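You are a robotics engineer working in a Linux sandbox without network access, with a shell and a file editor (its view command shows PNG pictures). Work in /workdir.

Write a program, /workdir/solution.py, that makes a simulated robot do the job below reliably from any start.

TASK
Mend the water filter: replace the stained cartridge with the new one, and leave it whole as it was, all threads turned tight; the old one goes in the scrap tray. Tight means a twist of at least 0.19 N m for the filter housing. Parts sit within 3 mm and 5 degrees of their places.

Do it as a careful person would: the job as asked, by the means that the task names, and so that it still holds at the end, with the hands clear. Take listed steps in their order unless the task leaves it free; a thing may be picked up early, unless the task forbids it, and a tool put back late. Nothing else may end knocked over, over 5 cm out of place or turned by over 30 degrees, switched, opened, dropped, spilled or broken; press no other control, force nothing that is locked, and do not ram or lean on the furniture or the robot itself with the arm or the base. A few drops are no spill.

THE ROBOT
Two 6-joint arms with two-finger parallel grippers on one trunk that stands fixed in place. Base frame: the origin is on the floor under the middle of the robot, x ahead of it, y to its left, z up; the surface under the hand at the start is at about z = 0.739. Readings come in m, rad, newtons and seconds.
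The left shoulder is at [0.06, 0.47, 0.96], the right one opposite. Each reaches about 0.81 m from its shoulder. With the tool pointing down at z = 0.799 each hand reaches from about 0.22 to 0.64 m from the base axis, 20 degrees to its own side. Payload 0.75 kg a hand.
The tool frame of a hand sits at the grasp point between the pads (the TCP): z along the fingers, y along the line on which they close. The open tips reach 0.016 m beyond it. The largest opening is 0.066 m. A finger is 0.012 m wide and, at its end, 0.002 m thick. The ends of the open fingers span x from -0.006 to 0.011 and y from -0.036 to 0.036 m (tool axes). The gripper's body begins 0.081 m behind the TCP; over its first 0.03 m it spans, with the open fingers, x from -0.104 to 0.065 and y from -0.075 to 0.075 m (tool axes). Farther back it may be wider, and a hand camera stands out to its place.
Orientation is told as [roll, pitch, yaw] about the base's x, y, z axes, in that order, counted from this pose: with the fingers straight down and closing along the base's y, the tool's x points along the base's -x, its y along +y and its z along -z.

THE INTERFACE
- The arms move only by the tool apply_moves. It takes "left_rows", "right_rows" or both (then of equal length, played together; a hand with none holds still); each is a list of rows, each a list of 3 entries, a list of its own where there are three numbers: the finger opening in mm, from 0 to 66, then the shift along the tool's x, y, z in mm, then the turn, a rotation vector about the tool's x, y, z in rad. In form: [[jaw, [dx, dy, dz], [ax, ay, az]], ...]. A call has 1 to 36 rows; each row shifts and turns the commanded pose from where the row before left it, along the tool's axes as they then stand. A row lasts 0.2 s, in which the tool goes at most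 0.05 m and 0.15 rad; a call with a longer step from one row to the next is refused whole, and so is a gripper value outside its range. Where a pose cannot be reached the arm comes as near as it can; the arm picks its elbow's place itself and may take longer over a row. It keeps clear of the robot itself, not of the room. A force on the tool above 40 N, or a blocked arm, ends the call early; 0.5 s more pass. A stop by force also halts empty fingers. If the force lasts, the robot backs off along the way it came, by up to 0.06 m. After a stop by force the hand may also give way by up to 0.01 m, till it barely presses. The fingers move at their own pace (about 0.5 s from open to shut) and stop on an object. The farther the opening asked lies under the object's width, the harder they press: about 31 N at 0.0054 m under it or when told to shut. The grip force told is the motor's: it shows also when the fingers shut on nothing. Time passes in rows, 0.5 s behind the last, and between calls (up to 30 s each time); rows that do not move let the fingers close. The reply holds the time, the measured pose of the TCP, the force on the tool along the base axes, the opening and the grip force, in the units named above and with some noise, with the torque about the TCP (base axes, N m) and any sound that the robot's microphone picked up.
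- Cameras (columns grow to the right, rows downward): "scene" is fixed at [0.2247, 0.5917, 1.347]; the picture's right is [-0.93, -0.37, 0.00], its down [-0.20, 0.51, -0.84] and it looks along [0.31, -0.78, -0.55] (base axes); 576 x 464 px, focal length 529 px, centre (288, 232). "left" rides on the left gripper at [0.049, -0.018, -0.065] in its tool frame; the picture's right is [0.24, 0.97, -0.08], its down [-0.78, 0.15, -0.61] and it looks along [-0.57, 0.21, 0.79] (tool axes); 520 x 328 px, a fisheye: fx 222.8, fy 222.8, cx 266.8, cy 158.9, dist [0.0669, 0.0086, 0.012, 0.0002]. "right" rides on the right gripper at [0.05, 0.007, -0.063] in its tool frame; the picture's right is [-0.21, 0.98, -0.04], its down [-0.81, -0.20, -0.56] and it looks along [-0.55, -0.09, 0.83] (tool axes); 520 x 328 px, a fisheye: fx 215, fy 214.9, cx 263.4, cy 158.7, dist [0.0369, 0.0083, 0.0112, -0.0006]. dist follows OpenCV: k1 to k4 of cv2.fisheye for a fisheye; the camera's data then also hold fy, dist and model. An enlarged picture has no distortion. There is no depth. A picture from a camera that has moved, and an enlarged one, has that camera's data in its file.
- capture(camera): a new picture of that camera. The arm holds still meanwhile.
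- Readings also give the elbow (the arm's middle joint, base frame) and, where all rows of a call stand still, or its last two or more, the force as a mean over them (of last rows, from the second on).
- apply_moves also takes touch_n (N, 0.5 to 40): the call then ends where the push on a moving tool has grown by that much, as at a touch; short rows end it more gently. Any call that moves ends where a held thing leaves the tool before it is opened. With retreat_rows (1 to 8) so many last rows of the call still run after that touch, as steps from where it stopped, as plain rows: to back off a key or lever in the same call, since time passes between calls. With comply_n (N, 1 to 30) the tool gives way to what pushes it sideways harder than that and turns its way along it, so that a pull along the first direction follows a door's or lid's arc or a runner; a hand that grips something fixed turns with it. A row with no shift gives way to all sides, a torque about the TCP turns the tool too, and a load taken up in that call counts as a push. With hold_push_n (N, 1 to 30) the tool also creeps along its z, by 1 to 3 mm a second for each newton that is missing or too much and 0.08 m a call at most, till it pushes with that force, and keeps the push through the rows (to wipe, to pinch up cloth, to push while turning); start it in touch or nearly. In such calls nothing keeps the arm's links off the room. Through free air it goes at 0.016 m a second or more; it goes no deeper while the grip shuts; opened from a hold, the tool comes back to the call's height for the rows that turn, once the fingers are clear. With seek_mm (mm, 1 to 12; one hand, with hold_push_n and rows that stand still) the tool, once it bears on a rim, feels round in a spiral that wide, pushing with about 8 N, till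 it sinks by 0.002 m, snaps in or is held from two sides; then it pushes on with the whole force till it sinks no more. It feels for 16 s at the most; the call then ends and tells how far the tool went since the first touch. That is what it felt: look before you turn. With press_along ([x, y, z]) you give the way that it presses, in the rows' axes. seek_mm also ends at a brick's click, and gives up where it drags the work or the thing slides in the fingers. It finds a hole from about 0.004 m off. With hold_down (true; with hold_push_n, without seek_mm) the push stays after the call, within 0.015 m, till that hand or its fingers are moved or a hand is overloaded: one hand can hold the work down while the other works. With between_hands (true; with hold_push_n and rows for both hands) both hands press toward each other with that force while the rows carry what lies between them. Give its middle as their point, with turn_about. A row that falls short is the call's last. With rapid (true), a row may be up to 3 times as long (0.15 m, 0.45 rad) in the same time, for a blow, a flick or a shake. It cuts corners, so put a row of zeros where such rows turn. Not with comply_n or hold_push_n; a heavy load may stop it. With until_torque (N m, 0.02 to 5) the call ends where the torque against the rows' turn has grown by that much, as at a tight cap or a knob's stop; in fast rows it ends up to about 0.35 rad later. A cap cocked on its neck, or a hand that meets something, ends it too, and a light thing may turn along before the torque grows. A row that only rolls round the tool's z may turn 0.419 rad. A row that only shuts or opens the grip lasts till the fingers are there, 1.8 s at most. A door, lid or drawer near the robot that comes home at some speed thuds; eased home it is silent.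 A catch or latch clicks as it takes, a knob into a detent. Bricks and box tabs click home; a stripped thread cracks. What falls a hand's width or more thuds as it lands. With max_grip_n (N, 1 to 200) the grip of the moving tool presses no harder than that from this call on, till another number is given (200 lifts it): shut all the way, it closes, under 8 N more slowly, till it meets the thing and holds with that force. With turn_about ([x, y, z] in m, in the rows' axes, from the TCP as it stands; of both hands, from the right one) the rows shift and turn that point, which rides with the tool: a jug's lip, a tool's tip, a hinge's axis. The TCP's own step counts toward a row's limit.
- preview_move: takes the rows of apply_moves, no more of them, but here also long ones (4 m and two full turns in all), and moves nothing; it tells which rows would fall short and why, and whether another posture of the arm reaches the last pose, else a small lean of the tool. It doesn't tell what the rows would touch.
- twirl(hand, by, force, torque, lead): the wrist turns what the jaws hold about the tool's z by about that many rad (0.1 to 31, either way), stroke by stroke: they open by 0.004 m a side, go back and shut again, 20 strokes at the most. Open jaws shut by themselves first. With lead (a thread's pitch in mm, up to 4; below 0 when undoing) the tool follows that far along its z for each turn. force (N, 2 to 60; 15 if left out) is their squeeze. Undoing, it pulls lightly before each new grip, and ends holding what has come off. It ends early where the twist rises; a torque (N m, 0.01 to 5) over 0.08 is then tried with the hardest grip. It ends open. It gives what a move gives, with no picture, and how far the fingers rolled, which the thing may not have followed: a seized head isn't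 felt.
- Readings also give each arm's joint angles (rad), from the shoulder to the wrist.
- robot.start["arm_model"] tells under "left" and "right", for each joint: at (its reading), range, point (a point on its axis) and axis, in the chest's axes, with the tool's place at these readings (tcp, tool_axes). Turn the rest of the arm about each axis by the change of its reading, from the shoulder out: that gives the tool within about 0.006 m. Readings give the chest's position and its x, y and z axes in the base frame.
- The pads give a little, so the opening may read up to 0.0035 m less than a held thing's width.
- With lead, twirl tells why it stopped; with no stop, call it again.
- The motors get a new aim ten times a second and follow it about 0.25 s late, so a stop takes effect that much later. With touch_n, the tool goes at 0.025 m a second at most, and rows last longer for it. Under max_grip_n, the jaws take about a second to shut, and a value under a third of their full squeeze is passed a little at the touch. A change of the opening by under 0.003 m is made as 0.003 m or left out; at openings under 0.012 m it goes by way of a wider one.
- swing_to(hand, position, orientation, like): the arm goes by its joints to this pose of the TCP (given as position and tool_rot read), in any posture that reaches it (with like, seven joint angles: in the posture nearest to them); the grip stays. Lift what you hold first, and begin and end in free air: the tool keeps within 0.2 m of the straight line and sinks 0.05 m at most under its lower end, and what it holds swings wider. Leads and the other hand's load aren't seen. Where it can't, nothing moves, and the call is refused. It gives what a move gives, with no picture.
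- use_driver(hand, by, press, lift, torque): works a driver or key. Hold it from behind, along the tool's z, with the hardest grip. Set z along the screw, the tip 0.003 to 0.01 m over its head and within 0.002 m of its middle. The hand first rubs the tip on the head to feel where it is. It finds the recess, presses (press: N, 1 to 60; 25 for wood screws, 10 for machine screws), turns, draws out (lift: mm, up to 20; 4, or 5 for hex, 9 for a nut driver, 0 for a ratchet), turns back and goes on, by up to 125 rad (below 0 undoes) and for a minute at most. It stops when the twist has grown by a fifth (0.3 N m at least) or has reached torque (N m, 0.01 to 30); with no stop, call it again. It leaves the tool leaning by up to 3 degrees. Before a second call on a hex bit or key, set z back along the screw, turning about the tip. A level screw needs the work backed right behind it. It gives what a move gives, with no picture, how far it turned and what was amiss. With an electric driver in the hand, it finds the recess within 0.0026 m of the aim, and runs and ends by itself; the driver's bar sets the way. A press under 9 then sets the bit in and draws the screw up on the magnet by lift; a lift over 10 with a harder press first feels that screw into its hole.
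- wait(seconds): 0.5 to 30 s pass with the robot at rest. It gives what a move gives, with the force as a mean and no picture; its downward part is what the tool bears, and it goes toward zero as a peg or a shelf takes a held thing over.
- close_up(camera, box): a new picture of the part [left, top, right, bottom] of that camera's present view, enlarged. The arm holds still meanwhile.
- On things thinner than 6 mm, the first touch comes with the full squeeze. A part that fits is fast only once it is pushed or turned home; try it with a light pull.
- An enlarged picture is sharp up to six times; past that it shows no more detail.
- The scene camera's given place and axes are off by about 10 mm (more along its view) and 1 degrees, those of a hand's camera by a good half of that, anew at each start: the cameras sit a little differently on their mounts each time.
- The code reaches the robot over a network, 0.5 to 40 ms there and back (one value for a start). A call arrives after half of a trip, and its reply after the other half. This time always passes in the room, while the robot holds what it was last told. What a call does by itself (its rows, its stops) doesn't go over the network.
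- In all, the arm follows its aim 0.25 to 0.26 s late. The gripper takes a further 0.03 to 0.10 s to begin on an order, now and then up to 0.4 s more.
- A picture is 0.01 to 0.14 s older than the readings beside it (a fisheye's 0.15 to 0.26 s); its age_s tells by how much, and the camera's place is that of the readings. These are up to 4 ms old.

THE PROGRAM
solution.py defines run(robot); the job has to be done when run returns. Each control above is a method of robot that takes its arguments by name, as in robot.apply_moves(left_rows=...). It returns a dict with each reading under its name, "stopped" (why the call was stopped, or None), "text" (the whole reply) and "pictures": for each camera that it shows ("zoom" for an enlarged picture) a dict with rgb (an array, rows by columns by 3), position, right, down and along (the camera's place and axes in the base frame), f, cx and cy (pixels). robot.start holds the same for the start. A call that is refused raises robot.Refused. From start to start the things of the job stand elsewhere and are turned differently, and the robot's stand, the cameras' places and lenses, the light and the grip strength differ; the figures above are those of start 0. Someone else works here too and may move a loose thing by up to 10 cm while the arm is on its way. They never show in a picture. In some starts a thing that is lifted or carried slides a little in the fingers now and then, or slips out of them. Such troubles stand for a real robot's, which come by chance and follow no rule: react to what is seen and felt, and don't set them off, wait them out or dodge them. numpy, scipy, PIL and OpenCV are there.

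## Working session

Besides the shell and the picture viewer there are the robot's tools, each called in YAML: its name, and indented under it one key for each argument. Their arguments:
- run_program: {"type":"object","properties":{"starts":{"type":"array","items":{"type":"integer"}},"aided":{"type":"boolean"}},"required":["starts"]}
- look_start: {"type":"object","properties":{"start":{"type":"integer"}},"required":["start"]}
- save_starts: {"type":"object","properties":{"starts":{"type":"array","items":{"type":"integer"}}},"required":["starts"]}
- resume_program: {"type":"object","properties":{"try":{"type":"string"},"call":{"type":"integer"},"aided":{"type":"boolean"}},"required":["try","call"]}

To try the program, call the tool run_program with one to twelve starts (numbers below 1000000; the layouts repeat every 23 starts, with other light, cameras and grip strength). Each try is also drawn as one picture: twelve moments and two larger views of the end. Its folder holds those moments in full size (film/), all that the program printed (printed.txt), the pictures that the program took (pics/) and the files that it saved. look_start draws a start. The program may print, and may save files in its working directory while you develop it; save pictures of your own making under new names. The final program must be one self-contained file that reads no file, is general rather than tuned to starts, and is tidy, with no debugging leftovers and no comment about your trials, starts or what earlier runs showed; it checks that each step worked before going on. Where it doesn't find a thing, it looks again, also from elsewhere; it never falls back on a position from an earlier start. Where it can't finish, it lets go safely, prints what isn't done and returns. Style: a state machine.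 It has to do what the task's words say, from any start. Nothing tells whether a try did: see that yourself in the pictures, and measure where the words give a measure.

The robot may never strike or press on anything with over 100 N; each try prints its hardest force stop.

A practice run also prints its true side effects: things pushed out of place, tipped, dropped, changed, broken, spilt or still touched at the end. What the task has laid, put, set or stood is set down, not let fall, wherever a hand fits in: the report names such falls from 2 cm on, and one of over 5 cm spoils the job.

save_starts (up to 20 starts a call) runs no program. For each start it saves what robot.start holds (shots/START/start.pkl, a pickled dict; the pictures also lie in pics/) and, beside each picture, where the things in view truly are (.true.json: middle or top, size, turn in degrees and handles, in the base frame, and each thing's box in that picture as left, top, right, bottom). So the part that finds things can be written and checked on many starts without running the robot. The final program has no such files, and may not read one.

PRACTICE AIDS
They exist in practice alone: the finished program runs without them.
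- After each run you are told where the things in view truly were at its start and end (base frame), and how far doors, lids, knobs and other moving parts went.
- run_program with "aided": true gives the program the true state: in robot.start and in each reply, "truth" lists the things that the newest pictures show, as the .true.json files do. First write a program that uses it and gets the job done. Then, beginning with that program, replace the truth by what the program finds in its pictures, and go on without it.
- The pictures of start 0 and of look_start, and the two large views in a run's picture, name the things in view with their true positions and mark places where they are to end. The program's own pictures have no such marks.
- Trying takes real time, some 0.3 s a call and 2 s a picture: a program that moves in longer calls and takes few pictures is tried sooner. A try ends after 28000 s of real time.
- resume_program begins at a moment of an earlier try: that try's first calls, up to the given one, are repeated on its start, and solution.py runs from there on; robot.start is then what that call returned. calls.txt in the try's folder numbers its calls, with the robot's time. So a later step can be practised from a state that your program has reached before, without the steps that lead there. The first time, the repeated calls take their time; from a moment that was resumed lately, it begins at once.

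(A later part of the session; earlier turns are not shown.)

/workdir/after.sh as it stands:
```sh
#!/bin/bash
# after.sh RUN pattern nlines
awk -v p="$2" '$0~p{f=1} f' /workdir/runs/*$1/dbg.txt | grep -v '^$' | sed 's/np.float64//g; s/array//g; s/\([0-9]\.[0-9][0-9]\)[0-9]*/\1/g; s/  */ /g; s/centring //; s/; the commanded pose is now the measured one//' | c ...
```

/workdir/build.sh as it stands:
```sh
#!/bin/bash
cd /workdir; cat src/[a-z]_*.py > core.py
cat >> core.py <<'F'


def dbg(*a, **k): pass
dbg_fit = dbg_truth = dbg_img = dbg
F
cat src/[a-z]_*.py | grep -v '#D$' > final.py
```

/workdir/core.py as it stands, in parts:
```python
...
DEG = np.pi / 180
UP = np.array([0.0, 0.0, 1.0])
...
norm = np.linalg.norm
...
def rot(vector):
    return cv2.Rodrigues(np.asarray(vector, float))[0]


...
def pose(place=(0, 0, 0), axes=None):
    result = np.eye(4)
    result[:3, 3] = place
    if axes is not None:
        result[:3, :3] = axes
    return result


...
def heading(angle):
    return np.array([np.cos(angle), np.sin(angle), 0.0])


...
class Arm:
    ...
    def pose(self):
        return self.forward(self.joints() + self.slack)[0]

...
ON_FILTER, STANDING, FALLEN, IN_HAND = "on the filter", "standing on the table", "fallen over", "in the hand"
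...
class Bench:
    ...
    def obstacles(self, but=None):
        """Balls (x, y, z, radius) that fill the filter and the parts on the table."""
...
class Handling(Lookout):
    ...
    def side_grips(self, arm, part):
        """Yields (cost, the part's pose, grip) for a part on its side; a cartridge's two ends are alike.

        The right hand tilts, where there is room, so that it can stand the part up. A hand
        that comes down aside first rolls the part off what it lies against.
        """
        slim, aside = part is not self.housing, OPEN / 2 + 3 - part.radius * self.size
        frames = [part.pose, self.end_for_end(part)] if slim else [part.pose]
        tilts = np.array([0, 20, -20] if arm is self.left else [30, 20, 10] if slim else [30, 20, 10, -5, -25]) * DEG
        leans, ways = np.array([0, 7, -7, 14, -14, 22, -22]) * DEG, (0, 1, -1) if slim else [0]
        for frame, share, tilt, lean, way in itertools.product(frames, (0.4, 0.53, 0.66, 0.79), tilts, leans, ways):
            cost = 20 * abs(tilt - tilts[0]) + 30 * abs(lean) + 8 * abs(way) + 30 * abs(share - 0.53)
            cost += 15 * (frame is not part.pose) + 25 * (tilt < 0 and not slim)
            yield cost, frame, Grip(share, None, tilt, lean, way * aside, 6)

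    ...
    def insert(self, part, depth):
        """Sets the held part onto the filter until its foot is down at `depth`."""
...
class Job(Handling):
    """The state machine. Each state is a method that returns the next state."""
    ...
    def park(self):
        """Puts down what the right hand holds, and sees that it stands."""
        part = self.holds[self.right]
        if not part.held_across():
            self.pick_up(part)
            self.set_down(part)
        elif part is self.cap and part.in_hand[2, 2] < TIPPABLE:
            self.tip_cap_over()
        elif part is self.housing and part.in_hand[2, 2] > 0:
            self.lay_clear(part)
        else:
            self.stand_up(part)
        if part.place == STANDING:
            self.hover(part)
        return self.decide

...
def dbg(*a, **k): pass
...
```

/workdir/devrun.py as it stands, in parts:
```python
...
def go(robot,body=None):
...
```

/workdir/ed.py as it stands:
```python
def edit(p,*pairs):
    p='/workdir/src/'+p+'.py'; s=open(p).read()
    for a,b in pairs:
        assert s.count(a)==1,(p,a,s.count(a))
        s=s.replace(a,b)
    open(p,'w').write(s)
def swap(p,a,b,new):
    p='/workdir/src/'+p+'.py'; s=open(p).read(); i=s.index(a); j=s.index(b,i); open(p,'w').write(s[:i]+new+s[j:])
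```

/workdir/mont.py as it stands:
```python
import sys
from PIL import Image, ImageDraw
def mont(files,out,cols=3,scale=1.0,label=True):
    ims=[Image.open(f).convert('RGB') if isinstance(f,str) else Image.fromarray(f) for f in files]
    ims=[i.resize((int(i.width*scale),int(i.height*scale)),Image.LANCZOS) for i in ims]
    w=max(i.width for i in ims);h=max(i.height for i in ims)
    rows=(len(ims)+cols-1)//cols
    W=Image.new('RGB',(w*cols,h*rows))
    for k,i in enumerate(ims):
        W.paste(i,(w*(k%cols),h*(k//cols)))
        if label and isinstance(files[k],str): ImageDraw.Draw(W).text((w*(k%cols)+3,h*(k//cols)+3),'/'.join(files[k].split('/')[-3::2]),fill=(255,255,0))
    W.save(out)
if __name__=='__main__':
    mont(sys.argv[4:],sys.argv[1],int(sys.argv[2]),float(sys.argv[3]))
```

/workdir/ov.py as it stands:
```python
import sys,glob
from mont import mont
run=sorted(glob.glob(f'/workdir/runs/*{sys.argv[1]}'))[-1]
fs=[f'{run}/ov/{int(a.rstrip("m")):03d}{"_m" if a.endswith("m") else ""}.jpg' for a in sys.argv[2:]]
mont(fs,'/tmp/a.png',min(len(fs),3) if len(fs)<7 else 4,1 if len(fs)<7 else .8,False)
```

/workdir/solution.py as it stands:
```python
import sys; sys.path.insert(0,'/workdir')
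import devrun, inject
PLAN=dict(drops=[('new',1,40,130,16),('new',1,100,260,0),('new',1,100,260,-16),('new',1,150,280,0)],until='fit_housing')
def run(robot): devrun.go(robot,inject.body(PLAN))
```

View /tmp/a.png

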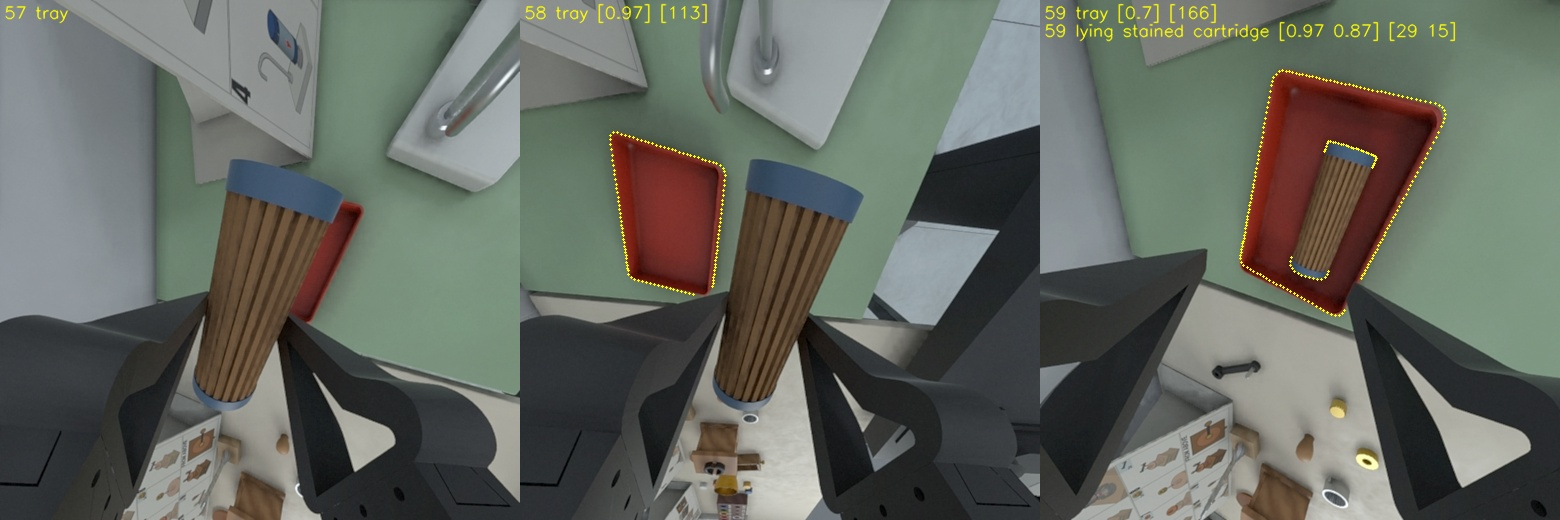

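```bash
cd /workdir && cat > movsol.py <<'E'
import sys; sys.path.insert(0,'/workdir')
import devrun, core, numpy as np, functools
from core import *
def body(rb):
    rng=np.random.default_rng(int(np.asarray(rb.start['pictures']['scene']['rgb']).sum()))
    J=core.Job(rb)
    def shift(frame,part=None,turn=0.0):
        for _ in range(200):
            d=heading(rng.uniform(0,6.3))*rng.uniform(40,100); p=frame[:3,3]+d
            if part is None: break
            k=norm(J.ground[:,:2]-p[:2],axis=1).argmin(); b=J.obstacles(part); b=b[b[:,2]>J.floor+60]
            if J.room[k]>20 and (not len(b) or norm(b[:,:2]-p[:2],axis=1).min()>120): break
        core.dbg('SHIFT',d); print('SHIFT',part and part.name,d.round())
        return pose(d)@frame@pose(axes=rot(UP*rng.uniform(-turn,turn)))
    def hook(name,act):
        f=getattr(J,name); done=[]
        @functools.wraps(f)
        def g():
            if not done: done.append(1); act()
            return f()
        setattr(J,name,g)
    def part(p):
        def a():
            if p.place==STANDING: p.pose=shift(p.pose,p)
        return a
    hook(rng.choice(['unscrew','take_cap','hand_over','fit_cap','fit_housing']),lambda: setattr(J,'base',shift(J.base,None,.2)))
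    hook('scrap_old',lambda: setattr(J,'tray',shift(J.tray,None,.3)))
    hook('fit_new',part(J.new)); hook('fit_cap',part(J.cap)); hook('fit_housing',part(J.housing))
    J.run()
def run(robot): devrun.go(robot,body)
E
cp movsol.py solution.py
```

```text
(no output)
```

run_program:
  starts: [192,194,195,207,208,209]
  aided: true

```text
start 192: the program ran to its end; ended at 649 s after 486 calls; force stops 0; side effects: none; picture: runs/035_start192/film.png
truly, at the start (base frame, m): new cartridge middle [0.425, -0.164, 0.782], turned -61.0 degrees; centring cap middle [0.426, -0.069, 0.869], turned -107.0 degrees; filter housing middle [0.426, -0.069, 0.825], turned -107.0 degrees; stained cartridge middle [0.426, -0.069, 0.814], turned -107.0 degrees; scrap top [0.539, 0.22, 0.734], turned -95.0 degrees; water filter middle [0.451, -0.017, 0.822], turned -107.0 degrees; scrap tray middle [0.539, 0.22, 0.748], turned -95.0 degrees; leaflet middle [0.727, 0.033, 0.863], turned -88.0 degrees
truly, at the end (base frame, m): new cartridge middle [0.426, -0.069, 0.814], turned -53.0 degrees; centring cap middle [0.426, -0.068, 0.869], turned -118.0 degrees; filter housing middle [0.426, -0.069, 0.825], turned -174.0 degrees; stained cartridge middle [0.539, 0.219, 0.753], turned -5.0 degrees; scrap top [0.539, 0.22, 0.734], turned -95.0 degrees; water filter middle [0.451, -0.017, 0.822], turned -107.0 degrees; scrap tray middle [0.539, 0.22, 0.748], turned -95.0 degrees; top nut middle [0.424, 0.493, 0.74], turned -91.0 degrees
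SHIFT None [66.  0.  0.]
take_cap: the centring cap is not seen where it was
SHIFT None [ 13. -39.   0.]
SHIFT new cartridge [85. -8.  0.]
SHIFT centring cap [38. 86.  0.]
fit_cap: the centring cap is not seen where it was
SHIFT housing [ 91. -37.   0.]
The housing is tightened with 0.37 N m.
The filter is mended and the stained cartridge is in the scrap tray.

start 194: the program ran to its end; ended at 601 s after 466 calls; force stops 0; side effects: none; picture: runs/035_start194/film.png
truly, at the start (base frame, m): new cartridge middle [0.284, -0.213, 0.808], turned 32.0 degrees; centring cap middle [0.431, -0.064, 0.907], turned -99.0 degrees; filter housing middle [0.431, -0.064, 0.858], turned -99.0 degrees; stained cartridge middle [0.431, -0.064, 0.845], turned -99.0 degrees; scrap top [0.56, 0.241, 0.753], turned -102.0 degrees; water filter middle [0.45, -0.001, 0.854], turned -99.0 degrees; leaflet middle [0.722, -0.092, 0.875], turned -90.0 degrees
truly, at the end (base frame, m): new cartridge middle [0.431, -0.064, 0.845], turned 29.0 degrees; centring cap middle [0.432, -0.064, 0.907], turned -100.0 degrees; filter housing middle [0.431, -0.065, 0.858], turned -117.0 degrees; stained cartridge middle [0.557, 0.231, 0.775], turned -11.0 degrees; scrap top [0.56, 0.241, 0.753], turned -102.0 degrees; water filter middle [0.45, -0.001, 0.854], turned -99.0 degrees; scrap tray middle [0.56, 0.241, 0.766], turned -102.0 degrees; thrust collar middle [0.402, 0.515, 0.755], turned -44.0 degrees; top nut middle [0.46, 0.528, 0.759], turned -44.0 degrees
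SHIFT None [11. 82.  0.]
unscrew: the housing is not seen where it was
SHIFT None [-16. -88.   0.]
SHIFT new cartridge [ 2. 89.  0.]
SHIFT centring cap [-76.  14.   0.]
SHIFT housing [ 82. -22.   0.]
The housing is tightened with 0.36 N m.
The filter is mended and the stained cartridge is in the scrap tray.

start 195: the program ran to its end; ended at 812 s after 583 calls; force stops 0; side effects: none; picture: runs/035_start195/film.png
truly, at the start (base frame, m): new cartridge middle [0.482, -0.308, 0.79], turned 85.0 degrees; filter housing middle [0.434, -0.108, 0.836], turned -100.0 degrees; stained cartridge middle [0.434, -0.108, 0.824], turned -100.0 degrees; scrap top [0.529, 0.176, 0.74], turned -83.0 degrees; water filter middle [0.452, -0.049, 0.833], turned -100.0 degrees; scrap tray middle [0.529, 0.176, 0.753], turned -83.0 degrees
truly, at the end (base frame, m): new cartridge middle [0.434, -0.108, 0.824], turned 108.0 degrees; filter housing middle [0.434, -0.108, 0.836], turned 1.0 degrees; stained cartridge middle [0.51, 0.172, 0.76], turned 5.0 degrees; scrap top [0.529, 0.176, 0.74], turned -83.0 degrees; scrap tray middle [0.529, 0.176, 0.753], turned -83.0 degrees; water filter middle [0.452, -0.049, 0.833], turned -100.0 degrees; top nut middle [0.468, 0.424, 0.746], turned -122.0 degrees; thrust collar middle [0.462, 0.515, 0.742], turned -46.0 degrees
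SHIFT None [  2. -84.   0.]
SHIFT new cartridge [-20. -74.   0.]
fit_new: the new cartridge is not seen where it was
SHIFT centring cap [ 50. -22.   0.]
SHIFT None [-98.  -8.   0.]
fit_cap: the centring cap is not seen where it was
fit_cap: the filter is not seen under the hand
SHIFT housing [ -6. -82.   0.]
The housing is tightened with 0.37 N m.
The filter is mended and the stained cartridge is in the scrap tray.

start 207: the program ran to its end; ended at 629 s after 480 calls; force stops 0; side effects: none; picture: runs/035_start207/film.png
truly, at the start (base frame, m): new cartridge middle [0.537, -0.31, 0.793], turned -6.0 degrees; centring cap middle [0.458, -0.142, 0.882], turned -104.0 degrees; filter housing middle [0.458, -0.142, 0.838], turned -104.0 degrees; stained cartridge middle [0.458, -0.142, 0.826], turned -104.0 degrees; scrap top [0.566, 0.132, 0.743], turned -92.0 degrees; water filter middle [0.481, -0.087, 0.835], turned -104.0 degrees; scrap tray middle [0.566, 0.132, 0.757], turned -92.0 degrees; top nut middle [0.442, 0.423, 0.749], turned -125.0 degrees
truly, at the end (base frame, m): new cartridge middle [0.459, -0.142, 0.826], turned 15.0 degrees; centring cap middle [0.458, -0.142, 0.882], turned -104.0 degrees; filter housing middle [0.458, -0.142, 0.838], turned 135.0 degrees; stained cartridge middle [0.542, 0.133, 0.763], turned -3.0 degrees; scrap top [0.566, 0.132, 0.743], turned -92.0 degrees; water filter middle [0.481, -0.087, 0.835], turned -104.0 degrees; top nut middle [0.442, 0.423, 0.749], turned -125.0 degrees; scrap tray middle [0.566, 0.132, 0.757], turned -92.0 degrees; thrust collar middle [0.504, 0.472, 0.745], turned -133.0 degrees; ring burr middle [0.433, 0.535, 0.75], turned -41.0 degrees
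SHIFT None [-42. -58.   0.]
take_cap: the centring cap is not seen where it was
SHIFT None [47. 36.  0.]
SHIFT new cartridge [-32.  66.   0.]
fit_new: the new cartridge is not seen where it was
SHIFT centring cap [-40. -32.   0.]
SHIFT housing [-71. -31.   0.]
The housing is tightened with 0.36 N m.
The filter is mended and the stained cartridge is in the scrap tray.

start 208: the program ran to its end; ended at 687 s after 497 calls; force stops 0; side effects: none; picture: runs/035_start208/film.png
truly, at the start (base frame, m): new cartridge middle [0.459, -0.201, 0.796], turned -101.0 degrees; filter housing middle [0.463, -0.073, 0.842], turned -92.0 degrees; stained cartridge middle [0.463, -0.073, 0.83], turned -92.0 degrees; scrap top [0.447, 0.217, 0.746], turned -90.0 degrees; scrap tray middle [0.447, 0.217, 0.76], turned -90.0 degrees; water filter middle [0.474, -0.012, 0.839], turned -92.0 degrees; top nut middle [0.439, 0.468, 0.751], turned -78.0 degrees
truly, at the end (base frame, m): new cartridge middle [0.463, -0.073, 0.83], turned -90.0 degrees; filter housing middle [0.463, -0.073, 0.842], turned 88.0 degrees; stained cartridge middle [0.438, 0.211, 0.766], turned 1.0 degrees; scrap top [0.447, 0.217, 0.746], turned -90.0 degrees; scrap tray middle [0.447, 0.217, 0.76], turned -90.0 degrees; top nut middle [0.439, 0.468, 0.751], turned -78.0 degrees; water filter middle [0.473, -0.012, 0.839], turned -92.0 degrees; thrust collar middle [0.45, 0.539, 0.747], turned -39.0 degrees
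park: the right arm was stopped: stopped in row 2 (right hand): the held thing left the tool; the commanded pose is now the measured one
SHIFT None [-76.  52.   0.]
SHIFT new cartridge [-92.  11.   0.]
SHIFT centring cap [ 28. -33.   0.]
SHIFT housing [75. -2.  0.]
SHIFT None [-35.  52.   0.]
The housing is tightened with 0.36 N m.
The filter is mended and the stained cartridge is in the scrap tray.

start 209: the program ran to its end; ended at 600 s after 461 calls; force stops 0; side effects: none; picture: runs/035_start209/film.png
truly, at the start (base frame, m): new cartridge middle [0.56, -0.259, 0.79], turned -85.0 degrees; filter housing middle [0.45, -0.116, 0.835], turned -67.0 degrees; stained cartridge middle [0.45, -0.116, 0.823], turned -67.0 degrees; scrap top [0.432, 0.159, 0.741], turned -95.0 degrees; scrap tray middle [0.432, 0.159, 0.755], turned -95.0 degrees; water filter middle [0.434, -0.058, 0.832], turned -67.0 degrees; top nut middle [0.378, 0.392, 0.746], turned -107.0 degrees; sample bag middle [0.561, -0.531, 0.816]
truly, at the end (base frame, m): new cartridge middle [0.45, -0.115, 0.823], turned -65.0 degrees; filter housing middle [0.45, -0.116, 0.835], turned 78.0 degrees; stained cartridge middle [0.427, 0.159, 0.76], turned -3.0 degrees; scrap top [0.432, 0.159, 0.741], turned -95.0 degrees; top nut middle [0.378, 0.392, 0.746], turned -107.0 degrees; scrap tray middle [0.432, 0.159, 0.755], turned -95.0 degrees; water filter middle [0.434, -0.058, 0.832], turned -67.0 degrees; crank grip middle [0.428, 0.457, 0.756], turned -120.0 degrees; thrust collar middle [0.354, 0.514, 0.742], turned -145.0 degrees
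SHIFT None [-52. -55.   0.]
hand_over: the stained cartridge is not seen where it was
SHIFT None [-89.   5.   0.]
SHIFT new cartridge [-53. -77.   0.]
SHIFT centring cap [27. 95.  0.]
SHIFT housing [-33. -93.   0.]
The housing is tightened with 0.36 N m.
The filter is mended and the stained cartridge is in the scrap tray.
```

```bash
cd /workdir && for d in runs/034_*; do echo $d $(grep "^grips" $d/dbg.txt | cut -c1-40 | tr '\n' ' ') $(grep "true new cart" $d/dbg.txt | tail -1); done; grep -n "top new cartridgeTrue" runs/034_start187/dbg.txt | head; python3 ov.py 034_start187 54 62 57 59
```

```text
runs/034_start185 true new cartridge [0.461, -0.075, 0.83] -90.0 0 [0.775, 0.885]
runs/034_start186 grips [('right', (np.float64(-3.9), True grips [('right', (np.float64(-32.5), Tru true new cartridge [0.45, -0.116, 0.823] -9.0 0 [0.77, 0.877]
runs/034_start187 grips [('right', (np.float64(-64.5), Fal true new cartridge [0.371, -0.132, 0.819] 75.0 180 [0.766, 0.873]
runs/034_start188 true new cartridge [0.43, -0.136, 0.833] -62.0 0 [0.774, 0.893]
runs/034_start189 true new cartridge [0.383, -0.094, 0.826] 74.0 0 [0.767, 0.884]
runs/034_start190 grips [('right', (np.float64(-18.4), Tru true new cartridge [0.458, -0.097, 0.822] -107.0 0 [0.769, 0.876]
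runs/034_start191 grips [('right', (np.float64(-30.9), Fal grips [('right', (np.float64(-56.2), Tru grips [('right', (np.float64(-48.2), Tru grips [('right', (np.float64(-52.0), Fal true new cartridge [0.424, -0.109, 0.824] -135.0 0 [0.772, 0.877]
runs/034_start193 true new cartridge [0.447, -0.127, 0.827] 167.0 0 [0.773, 0.881]
15:    pic 6 top new cartridgeTrue [1.] [29] 
66:    pic 20 top new cartridgeTrue [1.] [29] 
108:    pic 34 top new cartridgeTrue [1.] [29] 
165:    pic 53 top new cartridgeTrue [1.] [47] 
167:    pic 54 top new cartridgeTrue [1.] [53] 
203:    pic 60 top new cartridgeTrue [1.] [46] 
207:    pic 61 top new cartridgeTrue [1.] [48] 
209:    pic 62 top new cartridgeTrue [1.] [54] 
228:    pic 69 top new cartridgeTrue [1.] [44] 
```

View /tmp/a.png

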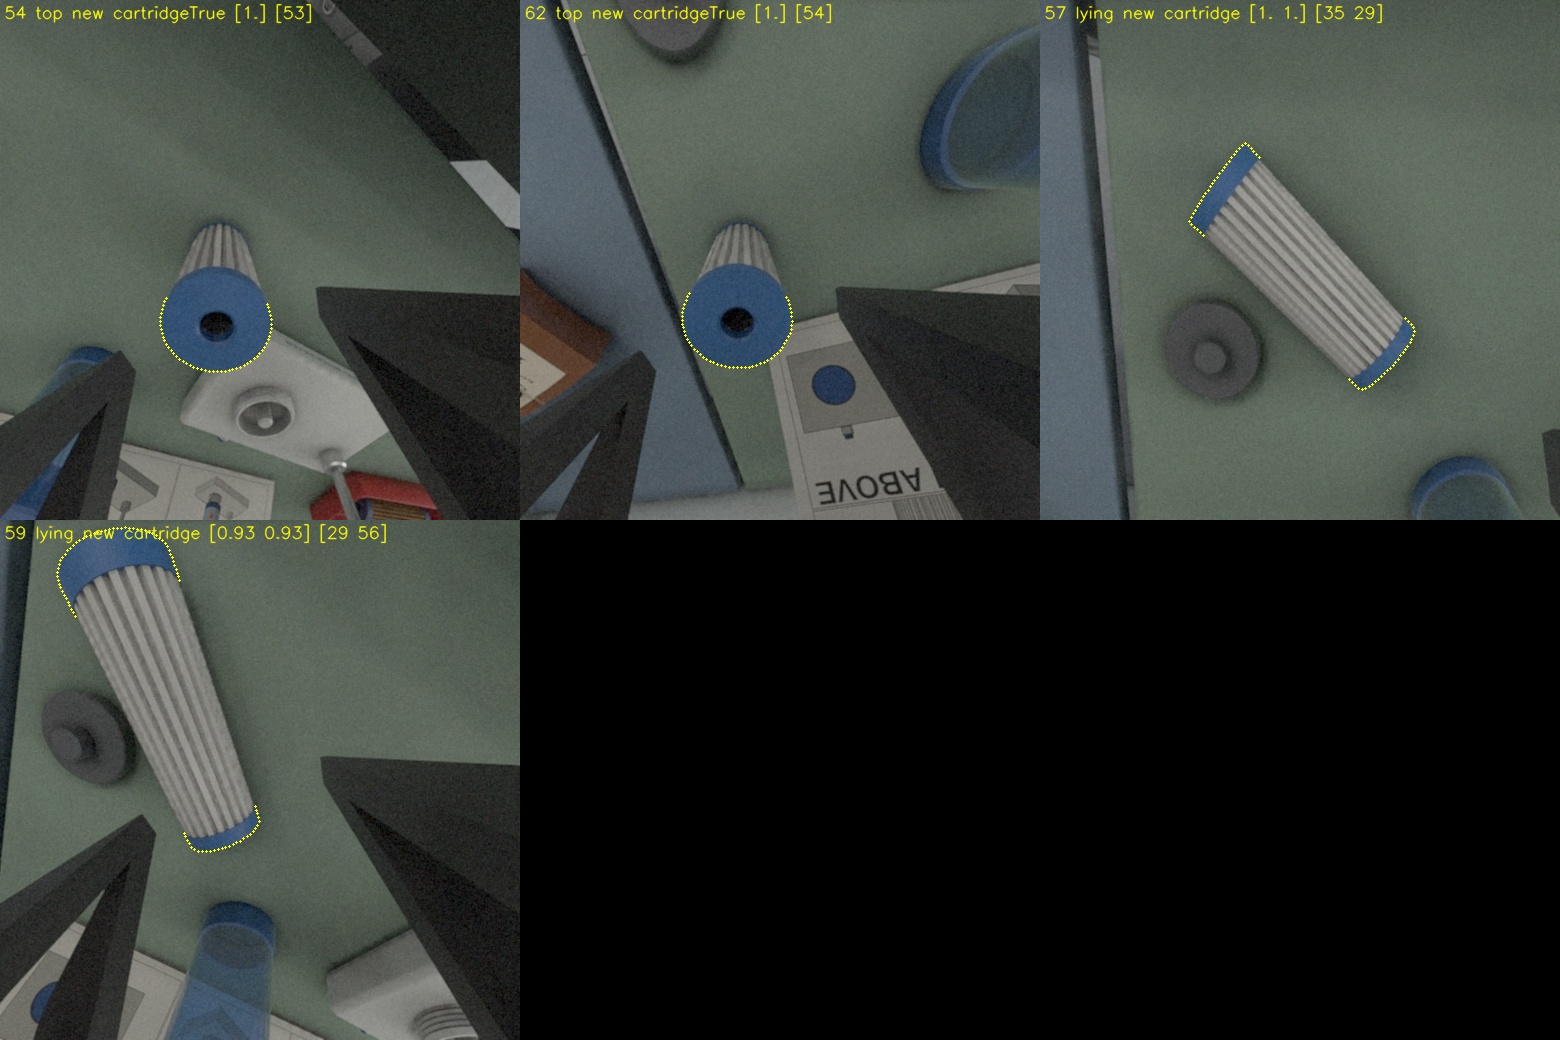

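```bash
cd /workdir && python3 - <<'E'
from ed import *
edit('g_hands',
('''        tilts = np.array([0, 20, -20] if arm is self.left else [30, 20, 10] if slim else [30, 20, 10, -5, -25]) * DEG
''','''        tilts = np.array([0, 20, -20] if arm is self.left else [30, 20, 10, -5, -25]) * DEG
'''),
('''            cost += 15 * (frame is not part.pose) + 25 * (tilt < 0 and not slim)
''','''            cost += 55 * (part is self.new and frame is not part.pose) + 25 * (tilt < 0 and arm is self.right)
'''),
('''for a part on its side; a cartridge's two ends are alike.
''','''for a part on its side; a cartridge may be taken end for end.
'''))
edit('h_job',('elif part is self.housing and part.in_hand[2, 2] > 0:','elif part is not self.cap and part.in_hand[2, 2] > 0:'))
E
./build.sh; cat > injsol.py <<'E'
import sys; sys.path.insert(0,'/workdir')
import devrun, inject
PLAN=dict(drops=[('new',1,40,130,16),('new',1,40,130,-16),('new',1,60,200,-16),('housing',1,150,330,16),('cap',1,60,250,0),('housing',2,60,250,-16)])
def run(robot): devrun.go(robot,inject.body(PLAN))
E
cp injsol.py solution.py; rm -rf src_v35; cp -r src src_v35
```

```text
(no output)
```

run_program:
  starts: [210,211,212,213,214,215,216,217,218,230]
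  aided: true

```text
start 210: the program ran to its end; ended at 627 s after 466 calls; force stops 0; side effects: none; picture: runs/036_start210/film.png
truly, at the start (base frame, m): new cartridge middle [0.281, -0.221, 0.786], turned -78.0 degrees; centring cap middle [0.371, -0.132, 0.876], turned -92.0 degrees; filter housing middle [0.371, -0.132, 0.831], turned -92.0 degrees; stained cartridge middle [0.371, -0.132, 0.819], turned -92.0 degrees; scrap top [0.489, 0.16, 0.737], turned -81.0 degrees; water filter middle [0.381, -0.073, 0.828], turned -92.0 degrees; scrap tray middle [0.489, 0.16, 0.751], turned -81.0 degrees; leaflet middle [0.613, -0.211, 0.858], turned -88.0 degrees; sample bag middle [0.481, -0.574, 0.821]
truly, at the end (base frame, m): new cartridge middle [0.371, -0.132, 0.819], turned -81.0 degrees; centring cap middle [0.37, -0.131, 0.876], turned -83.0 degrees; filter housing middle [0.371, -0.132, 0.831], turned 152.0 degrees; stained cartridge middle [0.479, 0.157, 0.756], turned 9.0 degrees; scrap top [0.489, 0.16, 0.737], turned -81.0 degrees; water filter middle [0.381, -0.073, 0.828], turned -92.0 degrees; scrap tray middle [0.489, 0.16, 0.751], turned -81.0 degrees; leaflet middle [0.613, -0.211, 0.858], turned -88.0 degrees; top nut middle [0.456, 0.4, 0.741], turned -82.0 degrees; thrust collar middle [0.378, 0.448, 0.738], turned -84.0 degrees; crank grip middle [0.5, 0.492, 0.752], turned -98.0 degrees; sample bag middle [0.481, -0.574, 0.821]
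park: INJECTED drop of housing after 185 mm
The housing is tightened with 0.36 N m.
END True ['in the tray', 'on the filter', 'on the filter', 'on the filter']

start 211: the program ran to its end; ended at 622 s after 467 calls; force stops 0; side effects: none; picture: runs/036_start211/film.png
truly, at the start (base frame, m): new cartridge middle [0.551, -0.317, 0.797], turned -87.0 degrees; filter housing middle [0.43, -0.136, 0.847], turned -104.0 degrees; stained cartridge middle [0.43, -0.136, 0.833], turned -104.0 degrees; scrap top [0.546, 0.155, 0.742], turned -92.0 degrees; water filter middle [0.455, -0.074, 0.843], turned -104.0 degrees; scrap tray middle [0.546, 0.155, 0.756], turned -92.0 degrees
truly, at the end (base frame, m): new cartridge middle [0.43, -0.136, 0.833], turned -62.0 degrees; filter housing middle [0.43, -0.136, 0.847], turned 168.0 degrees; stained cartridge middle [0.541, 0.156, 0.763], turned -2.0 degrees; scrap top [0.546, 0.155, 0.742], turned -92.0 degrees; water filter middle [0.455, -0.074, 0.843], turned -104.0 degrees; scrap tray middle [0.546, 0.155, 0.756], turned -92.0 degrees; thrust collar middle [0.475, 0.477, 0.743], turned -125.0 degrees; top nut middle [0.539, 0.444, 0.747], turned -51.0 degrees
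fit_housing: INJECTED drop of housing after 70 mm
The housing is tightened with 0.37 N m.
END True ['in the tray', 'on the filter', 'on the filter', 'on the filter']

start 212: the program ran to its end; ended at 663 s after 496 calls; force stops 0; side effects: none; picture: runs/036_start212/film.png
truly, at the start (base frame, m): new cartridge middle [0.459, -0.221, 0.79], turned 56.0 degrees; centring cap middle [0.382, -0.095, 0.888], turned -102.0 degrees; filter housing middle [0.382, -0.095, 0.839], turned -102.0 degrees; stained cartridge middle [0.382, -0.095, 0.826], turned -102.0 degrees; scrap top [0.443, 0.188, 0.735], turned -79.0 degrees; water filter middle [0.405, -0.033, 0.835], turned -102.0 degrees; scrap tray middle [0.443, 0.188, 0.748], turned -79.0 degrees; leaflet middle [0.666, 0.066, 0.866], turned -93.0 degrees
truly, at the end (base frame, m): new cartridge middle [0.383, -0.095, 0.826], turned 74.0 degrees; centring cap middle [0.383, -0.094, 0.888], turned -102.0 degrees; filter housing middle [0.383, -0.095, 0.839], turned 0.0 degrees; stained cartridge middle [0.437, 0.183, 0.757], turned 11.0 degrees; scrap top [0.443, 0.188, 0.735], turned -79.0 degrees; scrap tray middle [0.443, 0.188, 0.748], turned -79.0 degrees; water filter middle [0.405, -0.033, 0.835], turned -102.0 degrees; top nut middle [0.324, 0.479, 0.741], turned -67.0 degrees; sample bag middle [0.568, -0.5, 0.818]; thrust collar middle [0.321, 0.538, 0.737], turned -76.0 degrees
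fit_housing: INJECTED drop of housing after 213 mm
The housing is tightened with 0.37 N m.
END True ['in the tray', 'on the filter', 'on the filter', 'on the filter']

start 213: the program ran to its end; ended at 642 s after 482 calls; force stops 0; side effects: none; picture: runs/036_start213/film.png
truly, at the start (base frame, m): new cartridge middle [0.42, -0.335, 0.789], turned -47.0 degrees; filter housing middle [0.458, -0.097, 0.834], turned -90.0 degrees; stained cartridge middle [0.458, -0.097, 0.822], turned -90.0 degrees; scrap top [0.62, 0.221, 0.74], turned -95.0 degrees; water filter middle [0.466, -0.037, 0.831], turned -90.0 degrees; scrap tray middle [0.62, 0.221, 0.753], turned -95.0 degrees
truly, at the end (base frame, m): new cartridge middle [0.458, -0.097, 0.822], turned -25.0 degrees; filter housing middle [0.458, -0.097, 0.834], turned 161.0 degrees; stained cartridge middle [0.617, 0.219, 0.759], turned -3.0 degrees; scrap top [0.62, 0.221, 0.74], turned -95.0 degrees; water filter middle [0.466, -0.038, 0.831], turned -90.0 degrees
fit_new: INJECTED drop of new after 119 mm
The housing is tightened with 0.42 N m.
END True ['in the tray', 'on the filter', 'on the filter', 'on the filter']

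start 214: the program ran to its end; ended at 745 s after 525 calls; force stops 0; side effects: none; picture: runs/036_start214/film.png
truly, at the start (base frame, m): new cartridge middle [0.457, -0.209, 0.792], turned 117.0 degrees; filter housing middle [0.414, -0.119, 0.836], turned -86.0 degrees; stained cartridge middle [0.414, -0.119, 0.824], turned -86.0 degrees; scrap top [0.497, 0.196, 0.744], turned -82.0 degrees; water filter middle [0.417, -0.06, 0.833], turned -86.0 degrees; scrap tray middle [0.497, 0.196, 0.758], turned -82.0 degrees
truly, at the end (base frame, m): new cartridge middle [0.414, -0.119, 0.824], turned 128.0 degrees; filter housing middle [0.414, -0.119, 0.836], turned -62.0 degrees; stained cartridge middle [0.491, 0.194, 0.764], turned 8.0 degrees; scrap top [0.497, 0.196, 0.744], turned -82.0 degrees; water filter middle [0.417, -0.06, 0.833], turned -85.0 degrees; scrap tray middle [0.497, 0.196, 0.758], turned -82.0 degrees; top nut middle [0.438, 0.416, 0.749], turned -59.0 degrees; thrust collar middle [0.413, 0.509, 0.745], turned -60.0 degrees; crank grip middle [0.489, 0.497, 0.758], turned -96.0 degrees
fit_housing: INJECTED drop of housing after 222 mm
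The housing is tightened with 0.37 N m.
END True ['in the tray', 'on the filter', 'on the filter', 'on the filter']

start 215: the program ran to its end; ended at 702 s after 523 calls; force stops 0; side effects: none; picture: runs/036_start215/film.png
truly, at the start (base frame, m): new cartridge middle [0.425, -0.164, 0.782], turned -61.0 degrees; centring cap middle [0.426, -0.069, 0.869], turned -107.0 degrees; filter housing middle [0.426, -0.069, 0.825], turned -107.0 degrees; stained cartridge middle [0.426, -0.069, 0.814], turned -107.0 degrees; scrap top [0.539, 0.22, 0.734], turned -95.0 degrees; water filter middle [0.451, -0.017, 0.822], turned -107.0 degrees; scrap tray middle [0.539, 0.22, 0.748], turned -95.0 degrees
truly, at the end (base frame, m): new cartridge middle [0.425, -0.068, 0.814], turned -140.0 degrees; centring cap middle [0.425, -0.069, 0.869], turned -108.0 degrees; filter housing middle [0.425, -0.068, 0.825], turned -179.0 degrees; stained cartridge middle [0.536, 0.222, 0.753], turned -4.0 degrees; scrap top [0.539, 0.22, 0.734], turned -95.0 degrees; water filter middle [0.45, -0.016, 0.822], turned -108.0 degrees; scrap tray middle [0.539, 0.22, 0.748], turned -95.0 degrees; top nut middle [0.425, 0.493, 0.74], turned -91.0 degrees
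fit_new: INJECTED drop of new after 102 mm
The housing is tightened with 0.36 N m.
END True ['in the tray', 'on the filter', 'on the filter', 'on the filter']

start 216: the program ran to its end; ended at 457 s after 320 calls; force stops 0; side effects: wf new is still touched; picture: runs/036_start216/film.png
truly, at the start (base frame, m): new cartridge middle [0.44, -0.335, 0.794], turned 145.0 degrees; centring cap middle [0.447, -0.127, 0.885], turned -110.0 degrees; filter housing middle [0.447, -0.127, 0.839], turned -110.0 degrees; stained cartridge middle [0.447, -0.127, 0.827], turned -110.0 degrees; scrap top [0.628, 0.116, 0.744], turned -100.0 degrees; water filter middle [0.475, -0.074, 0.836], turned -110.0 degrees
truly, at the end (base frame, m): new cartridge middle [0.408, -0.407, 0.809], turned 158.0 degrees; centring cap middle [0.588, -0.413, 0.751], turned -147.0 degrees; filter housing middle [0.355, -0.261, 0.806], turned 107.0 degrees; stained cartridge middle [0.601, 0.119, 0.764], turned -10.0 degrees; scrap top [0.612, 0.121, 0.744], turned -100.0 degrees; caddy shelf middle [0.443, -0.663, 0.759], turned -96.0 degrees; sample bag middle [0.643, -0.587, 0.818]; water filter middle [0.475, -0.074, 0.836], turned -110.0 degrees; leaflet middle [0.771, -0.22, 0.877], turned -80.0 degrees; sample bag middle [0.684, -0.706, 0.818]; thrust collar middle [0.48, 0.457, 0.745], turned -79.0 degrees
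fit_new: the right arm was stopped: stopped in row 4 (right hand): the held thing left the tool; the commanded pose is now the measured one
park: there is no room to put the new cartridge down
park: there is no room to put the new cartridge down
park: there is no room to put the new cartridge down
park: there is no room to put the new cartridge down
park: there is no room to put the new cartridge down
park: there is no room to put the new cartridge down
park: there is no room to put the new cartridge down
park: there is no room to put the new cartridge down
park: there is no room to put the new cartridge down
park: there is no room to put the new cartridge down
park: there is no room to put the new cartridge down
park: there is no room to put the new cartridge down
park: there is no room to put the new cartridge down
park: there is no room to put the new cartridge down
park: there is no room to put the new cartridge down
park: there is no room to put the new cartridge down
park: there is no room to put the new cartridge down
park: there is no room to put the new cartridge down
park: there is no room to put the new cartridge down
park: there is no room to put the new cartridge down
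END False ['in the tray', 'in the hand', 'standing on the table', 'standing on the table']

start 217: the program ran to its end; ended at 434 s after 311 calls; force stops 0; side effects: wf new on the floor; picture: runs/036_start217/film.png
truly, at the start (base frame, m): new cartridge middle [0.284, -0.213, 0.808], turned 32.0 degrees; centring cap middle [0.431, -0.064, 0.907], turned -99.0 degrees; filter housing middle [0.431, -0.064, 0.858], turned -99.0 degrees; stained cartridge middle [0.431, -0.064, 0.845], turned -99.0 degrees; scrap top [0.56, 0.241, 0.753], turned -102.0 degrees; water filter middle [0.45, -0.001, 0.854], turned -99.0 degrees; scrap tray middle [0.56, 0.241, 0.766], turned -102.0 degrees; leaflet middle [0.722, -0.092, 0.875], turned -90.0 degrees
truly, at the end (base frame, m): new cartridge middle [0.141, -0.407, 0.031], turned 87.0 degrees; centring cap middle [0.533, -0.217, 0.762], turned -120.0 degrees; filter housing middle [0.374, -0.302, 0.821], turned 106.0 degrees; stained cartridge middle [0.548, 0.244, 0.775], turned -11.0 degrees; scrap top [0.56, 0.241, 0.753], turned -102.0 degrees; water filter middle [0.451, -0.002, 0.854], turned -99.0 degrees; scrap tray middle [0.56, 0.241, 0.766], turned -102.0 degrees; thrust collar middle [0.402, 0.515, 0.755], turned -44.0 degrees
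fit_new: INJECTED drop of new after 70 mm
END False ['in the tray', 'not found or out of reach', 'standing on the table', 'standing on the table']

start 218: the program ran to its end; ended at 736 s after 543 calls; force stops 0; side effects: none; picture: runs/036_start218/film.png
truly, at the start (base frame, m): new cartridge middle [0.482, -0.308, 0.79], turned 85.0 degrees; filter housing middle [0.434, -0.108, 0.836], turned -100.0 degrees; stained cartridge middle [0.434, -0.108, 0.824], turned -100.0 degrees; scrap top [0.529, 0.176, 0.74], turned -83.0 degrees; water filter middle [0.452, -0.049, 0.833], turned -100.0 degrees; scrap tray middle [0.529, 0.176, 0.753], turned -83.0 degrees
truly, at the end (base frame, m): new cartridge middle [0.436, -0.109, 0.824], turned 109.0 degrees; filter housing middle [0.436, -0.109, 0.836], turned 2.0 degrees; stained cartridge middle [0.522, 0.174, 0.76], turned 7.0 degrees; scrap top [0.529, 0.176, 0.74], turned -83.0 degrees; scrap tray middle [0.529, 0.176, 0.753], turned -83.0 degrees; water filter middle [0.453, -0.05, 0.833], turned -99.0 degrees; top nut middle [0.468, 0.424, 0.746], turned -122.0 degrees; thrust collar middle [0.462, 0.515, 0.742], turned -46.0 degrees
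fit_cap: the centring cap is not seen where it was
fit_housing: INJECTED drop of housing after 213 mm
The housing is tightened with 0.37 N m.
END True ['in the tray', 'on the filter', 'on the filter', 'on the filter']

start 230: the program ran to its end; ended at 666 s after 497 calls; force stops 0; side effects: none; picture: runs/036_start230/film.png
truly, at the start (base frame, m): new cartridge middle [0.537, -0.31, 0.793], turned -6.0 degrees; centring cap middle [0.458, -0.142, 0.882], turned -104.0 degrees; filter housing middle [0.458, -0.142, 0.838], turned -104.0 degrees; stained cartridge middle [0.458, -0.142, 0.826], turned -104.0 degrees; scrap top [0.566, 0.132, 0.743], turned -92.0 degrees; water filter middle [0.481, -0.087, 0.835], turned -104.0 degrees; scrap tray middle [0.566, 0.132, 0.757], turned -92.0 degrees
truly, at the end (base frame, m): new cartridge middle [0.46, -0.143, 0.826], turned 15.0 degrees; centring cap middle [0.459, -0.142, 0.882], turned -105.0 degrees; filter housing middle [0.459, -0.143, 0.838], turned 140.0 degrees; stained cartridge middle [0.552, 0.134, 0.763], turned -2.0 degrees; scrap top [0.56, 0.134, 0.743], turned -92.0 degrees; water filter middle [0.481, -0.087, 0.835], turned -103.0 degrees; top nut middle [0.442, 0.423, 0.749], turned -125.0 degrees; scrap tray middle [0.56, 0.134, 0.757], turned -92.0 degrees; thrust collar middle [0.504, 0.472, 0.745], turned -133.0 degrees; ring burr middle [0.433, 0.535, 0.75], turned -41.0 degrees
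park: INJECTED drop of cap after 79 mm
The housing is tightened with 0.36 N m.
END True ['in the tray', 'on the filter', 'on the filter', 'on the filter']
```

```bash
cd /workdir && ./after.sh 036_start216 "left the tool" 22 170; grep -n "^base\|^tray \|top new cartridge\|^spot" runs/036_start216/dbg.txt | head -12; ls runs/036_start216/ov | grep _m; python3 - <<'E'
import cv2,glob,numpy as np
ims=[cv2.resize(cv2.imread(f),None,fx=1.6,fy=1.6) for f in sorted(glob.glob('/workdir/runs/036_start216/ov/*_m.jpg'))]
cv2.imwrite('/tmp/b.png',np.hstack(ims))
E
```

```text
 !! call 262 358.7 ['stopped in row 4 (right hand): the held thing left the tool']
Trouble the right arm was stopped: stopped in row 4 (right hand): the held thing left the tool
 true new cartridge [0.41, -0.40, 0.76] 159.0 90 [0.73, 0.78]
== recover 358.7
dropped new cartridge foot [ -14.86 -208.87 118.95]
== search 364.5
 pic 59 search NONE
 pic 59 lying new cartridge [1. 1.] [28 11] 
 pic 60 lying new cartridge [1. 0.93] [42 30] 
found new cartridge fallen over (([ 405.03, -420.47, 764.53]), ([-0.38, -0.93, 0. ]))
== take_fallen 372.8
grips [('right', ((-46.0), True, Grip(share=0.4, yaw=None, tilt=(0.17), lean=(0.0), aside=(0.0), depth=6)))]
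 pic 61 lying new cartridge [0.93 1. ] [27 20] 
 grasp miss [ 3.62 2.14 -53.11] [-0.14 -0.57 -0.45]
 pic 62 lying new cartridge [0.93 1. ] [27 27] 
 grasp miss [-0.29 0.53 -2.17] [-0.14 0.02 0.57]
 true new cartridge [0.40, -0.40, 0.80] 158.0 89 [0.78, 0.83]
== park 395.1
Trouble there is no room to put the new cartridge down
== recover 395.1
== park 398.2
Trouble there is no room to put the new cartridge down
14:base [ 447.58 -136.1   744.13] 0.9868057834030829 [ 0.    0.41  0.08 -3.34  1.27  1.59]
15:    pic 6 top new cartridgeTrue [1.] [28] 
30:tray [627.86 104.07 744.13] 79.69515228271484 (173.69775390625, 132.91188049316406, np.True_)
66:    pic 20 top new cartridgeTrue [1.] [28] 
108:spot housing [ 354.   -268.    744.13]
114:    pic 36 top new cartridgeTrue [1.] [29] 
133:spot centring cap [ 582.   -424.    744.13]
163:tray shift [ 4.98 -4.3   0.  ]
166:tray shift [-13.74   1.36   0.  ]
173:    pic 55 top new cartridgeTrue [1.] [35] 
175:    pic 56 top new cartridgeTrue [1.] [41] 
177:    pic 57 top new cartridgeTrue [1.] [39] 
006_m.jpg
020_m.jpg
036_m.jpg
```

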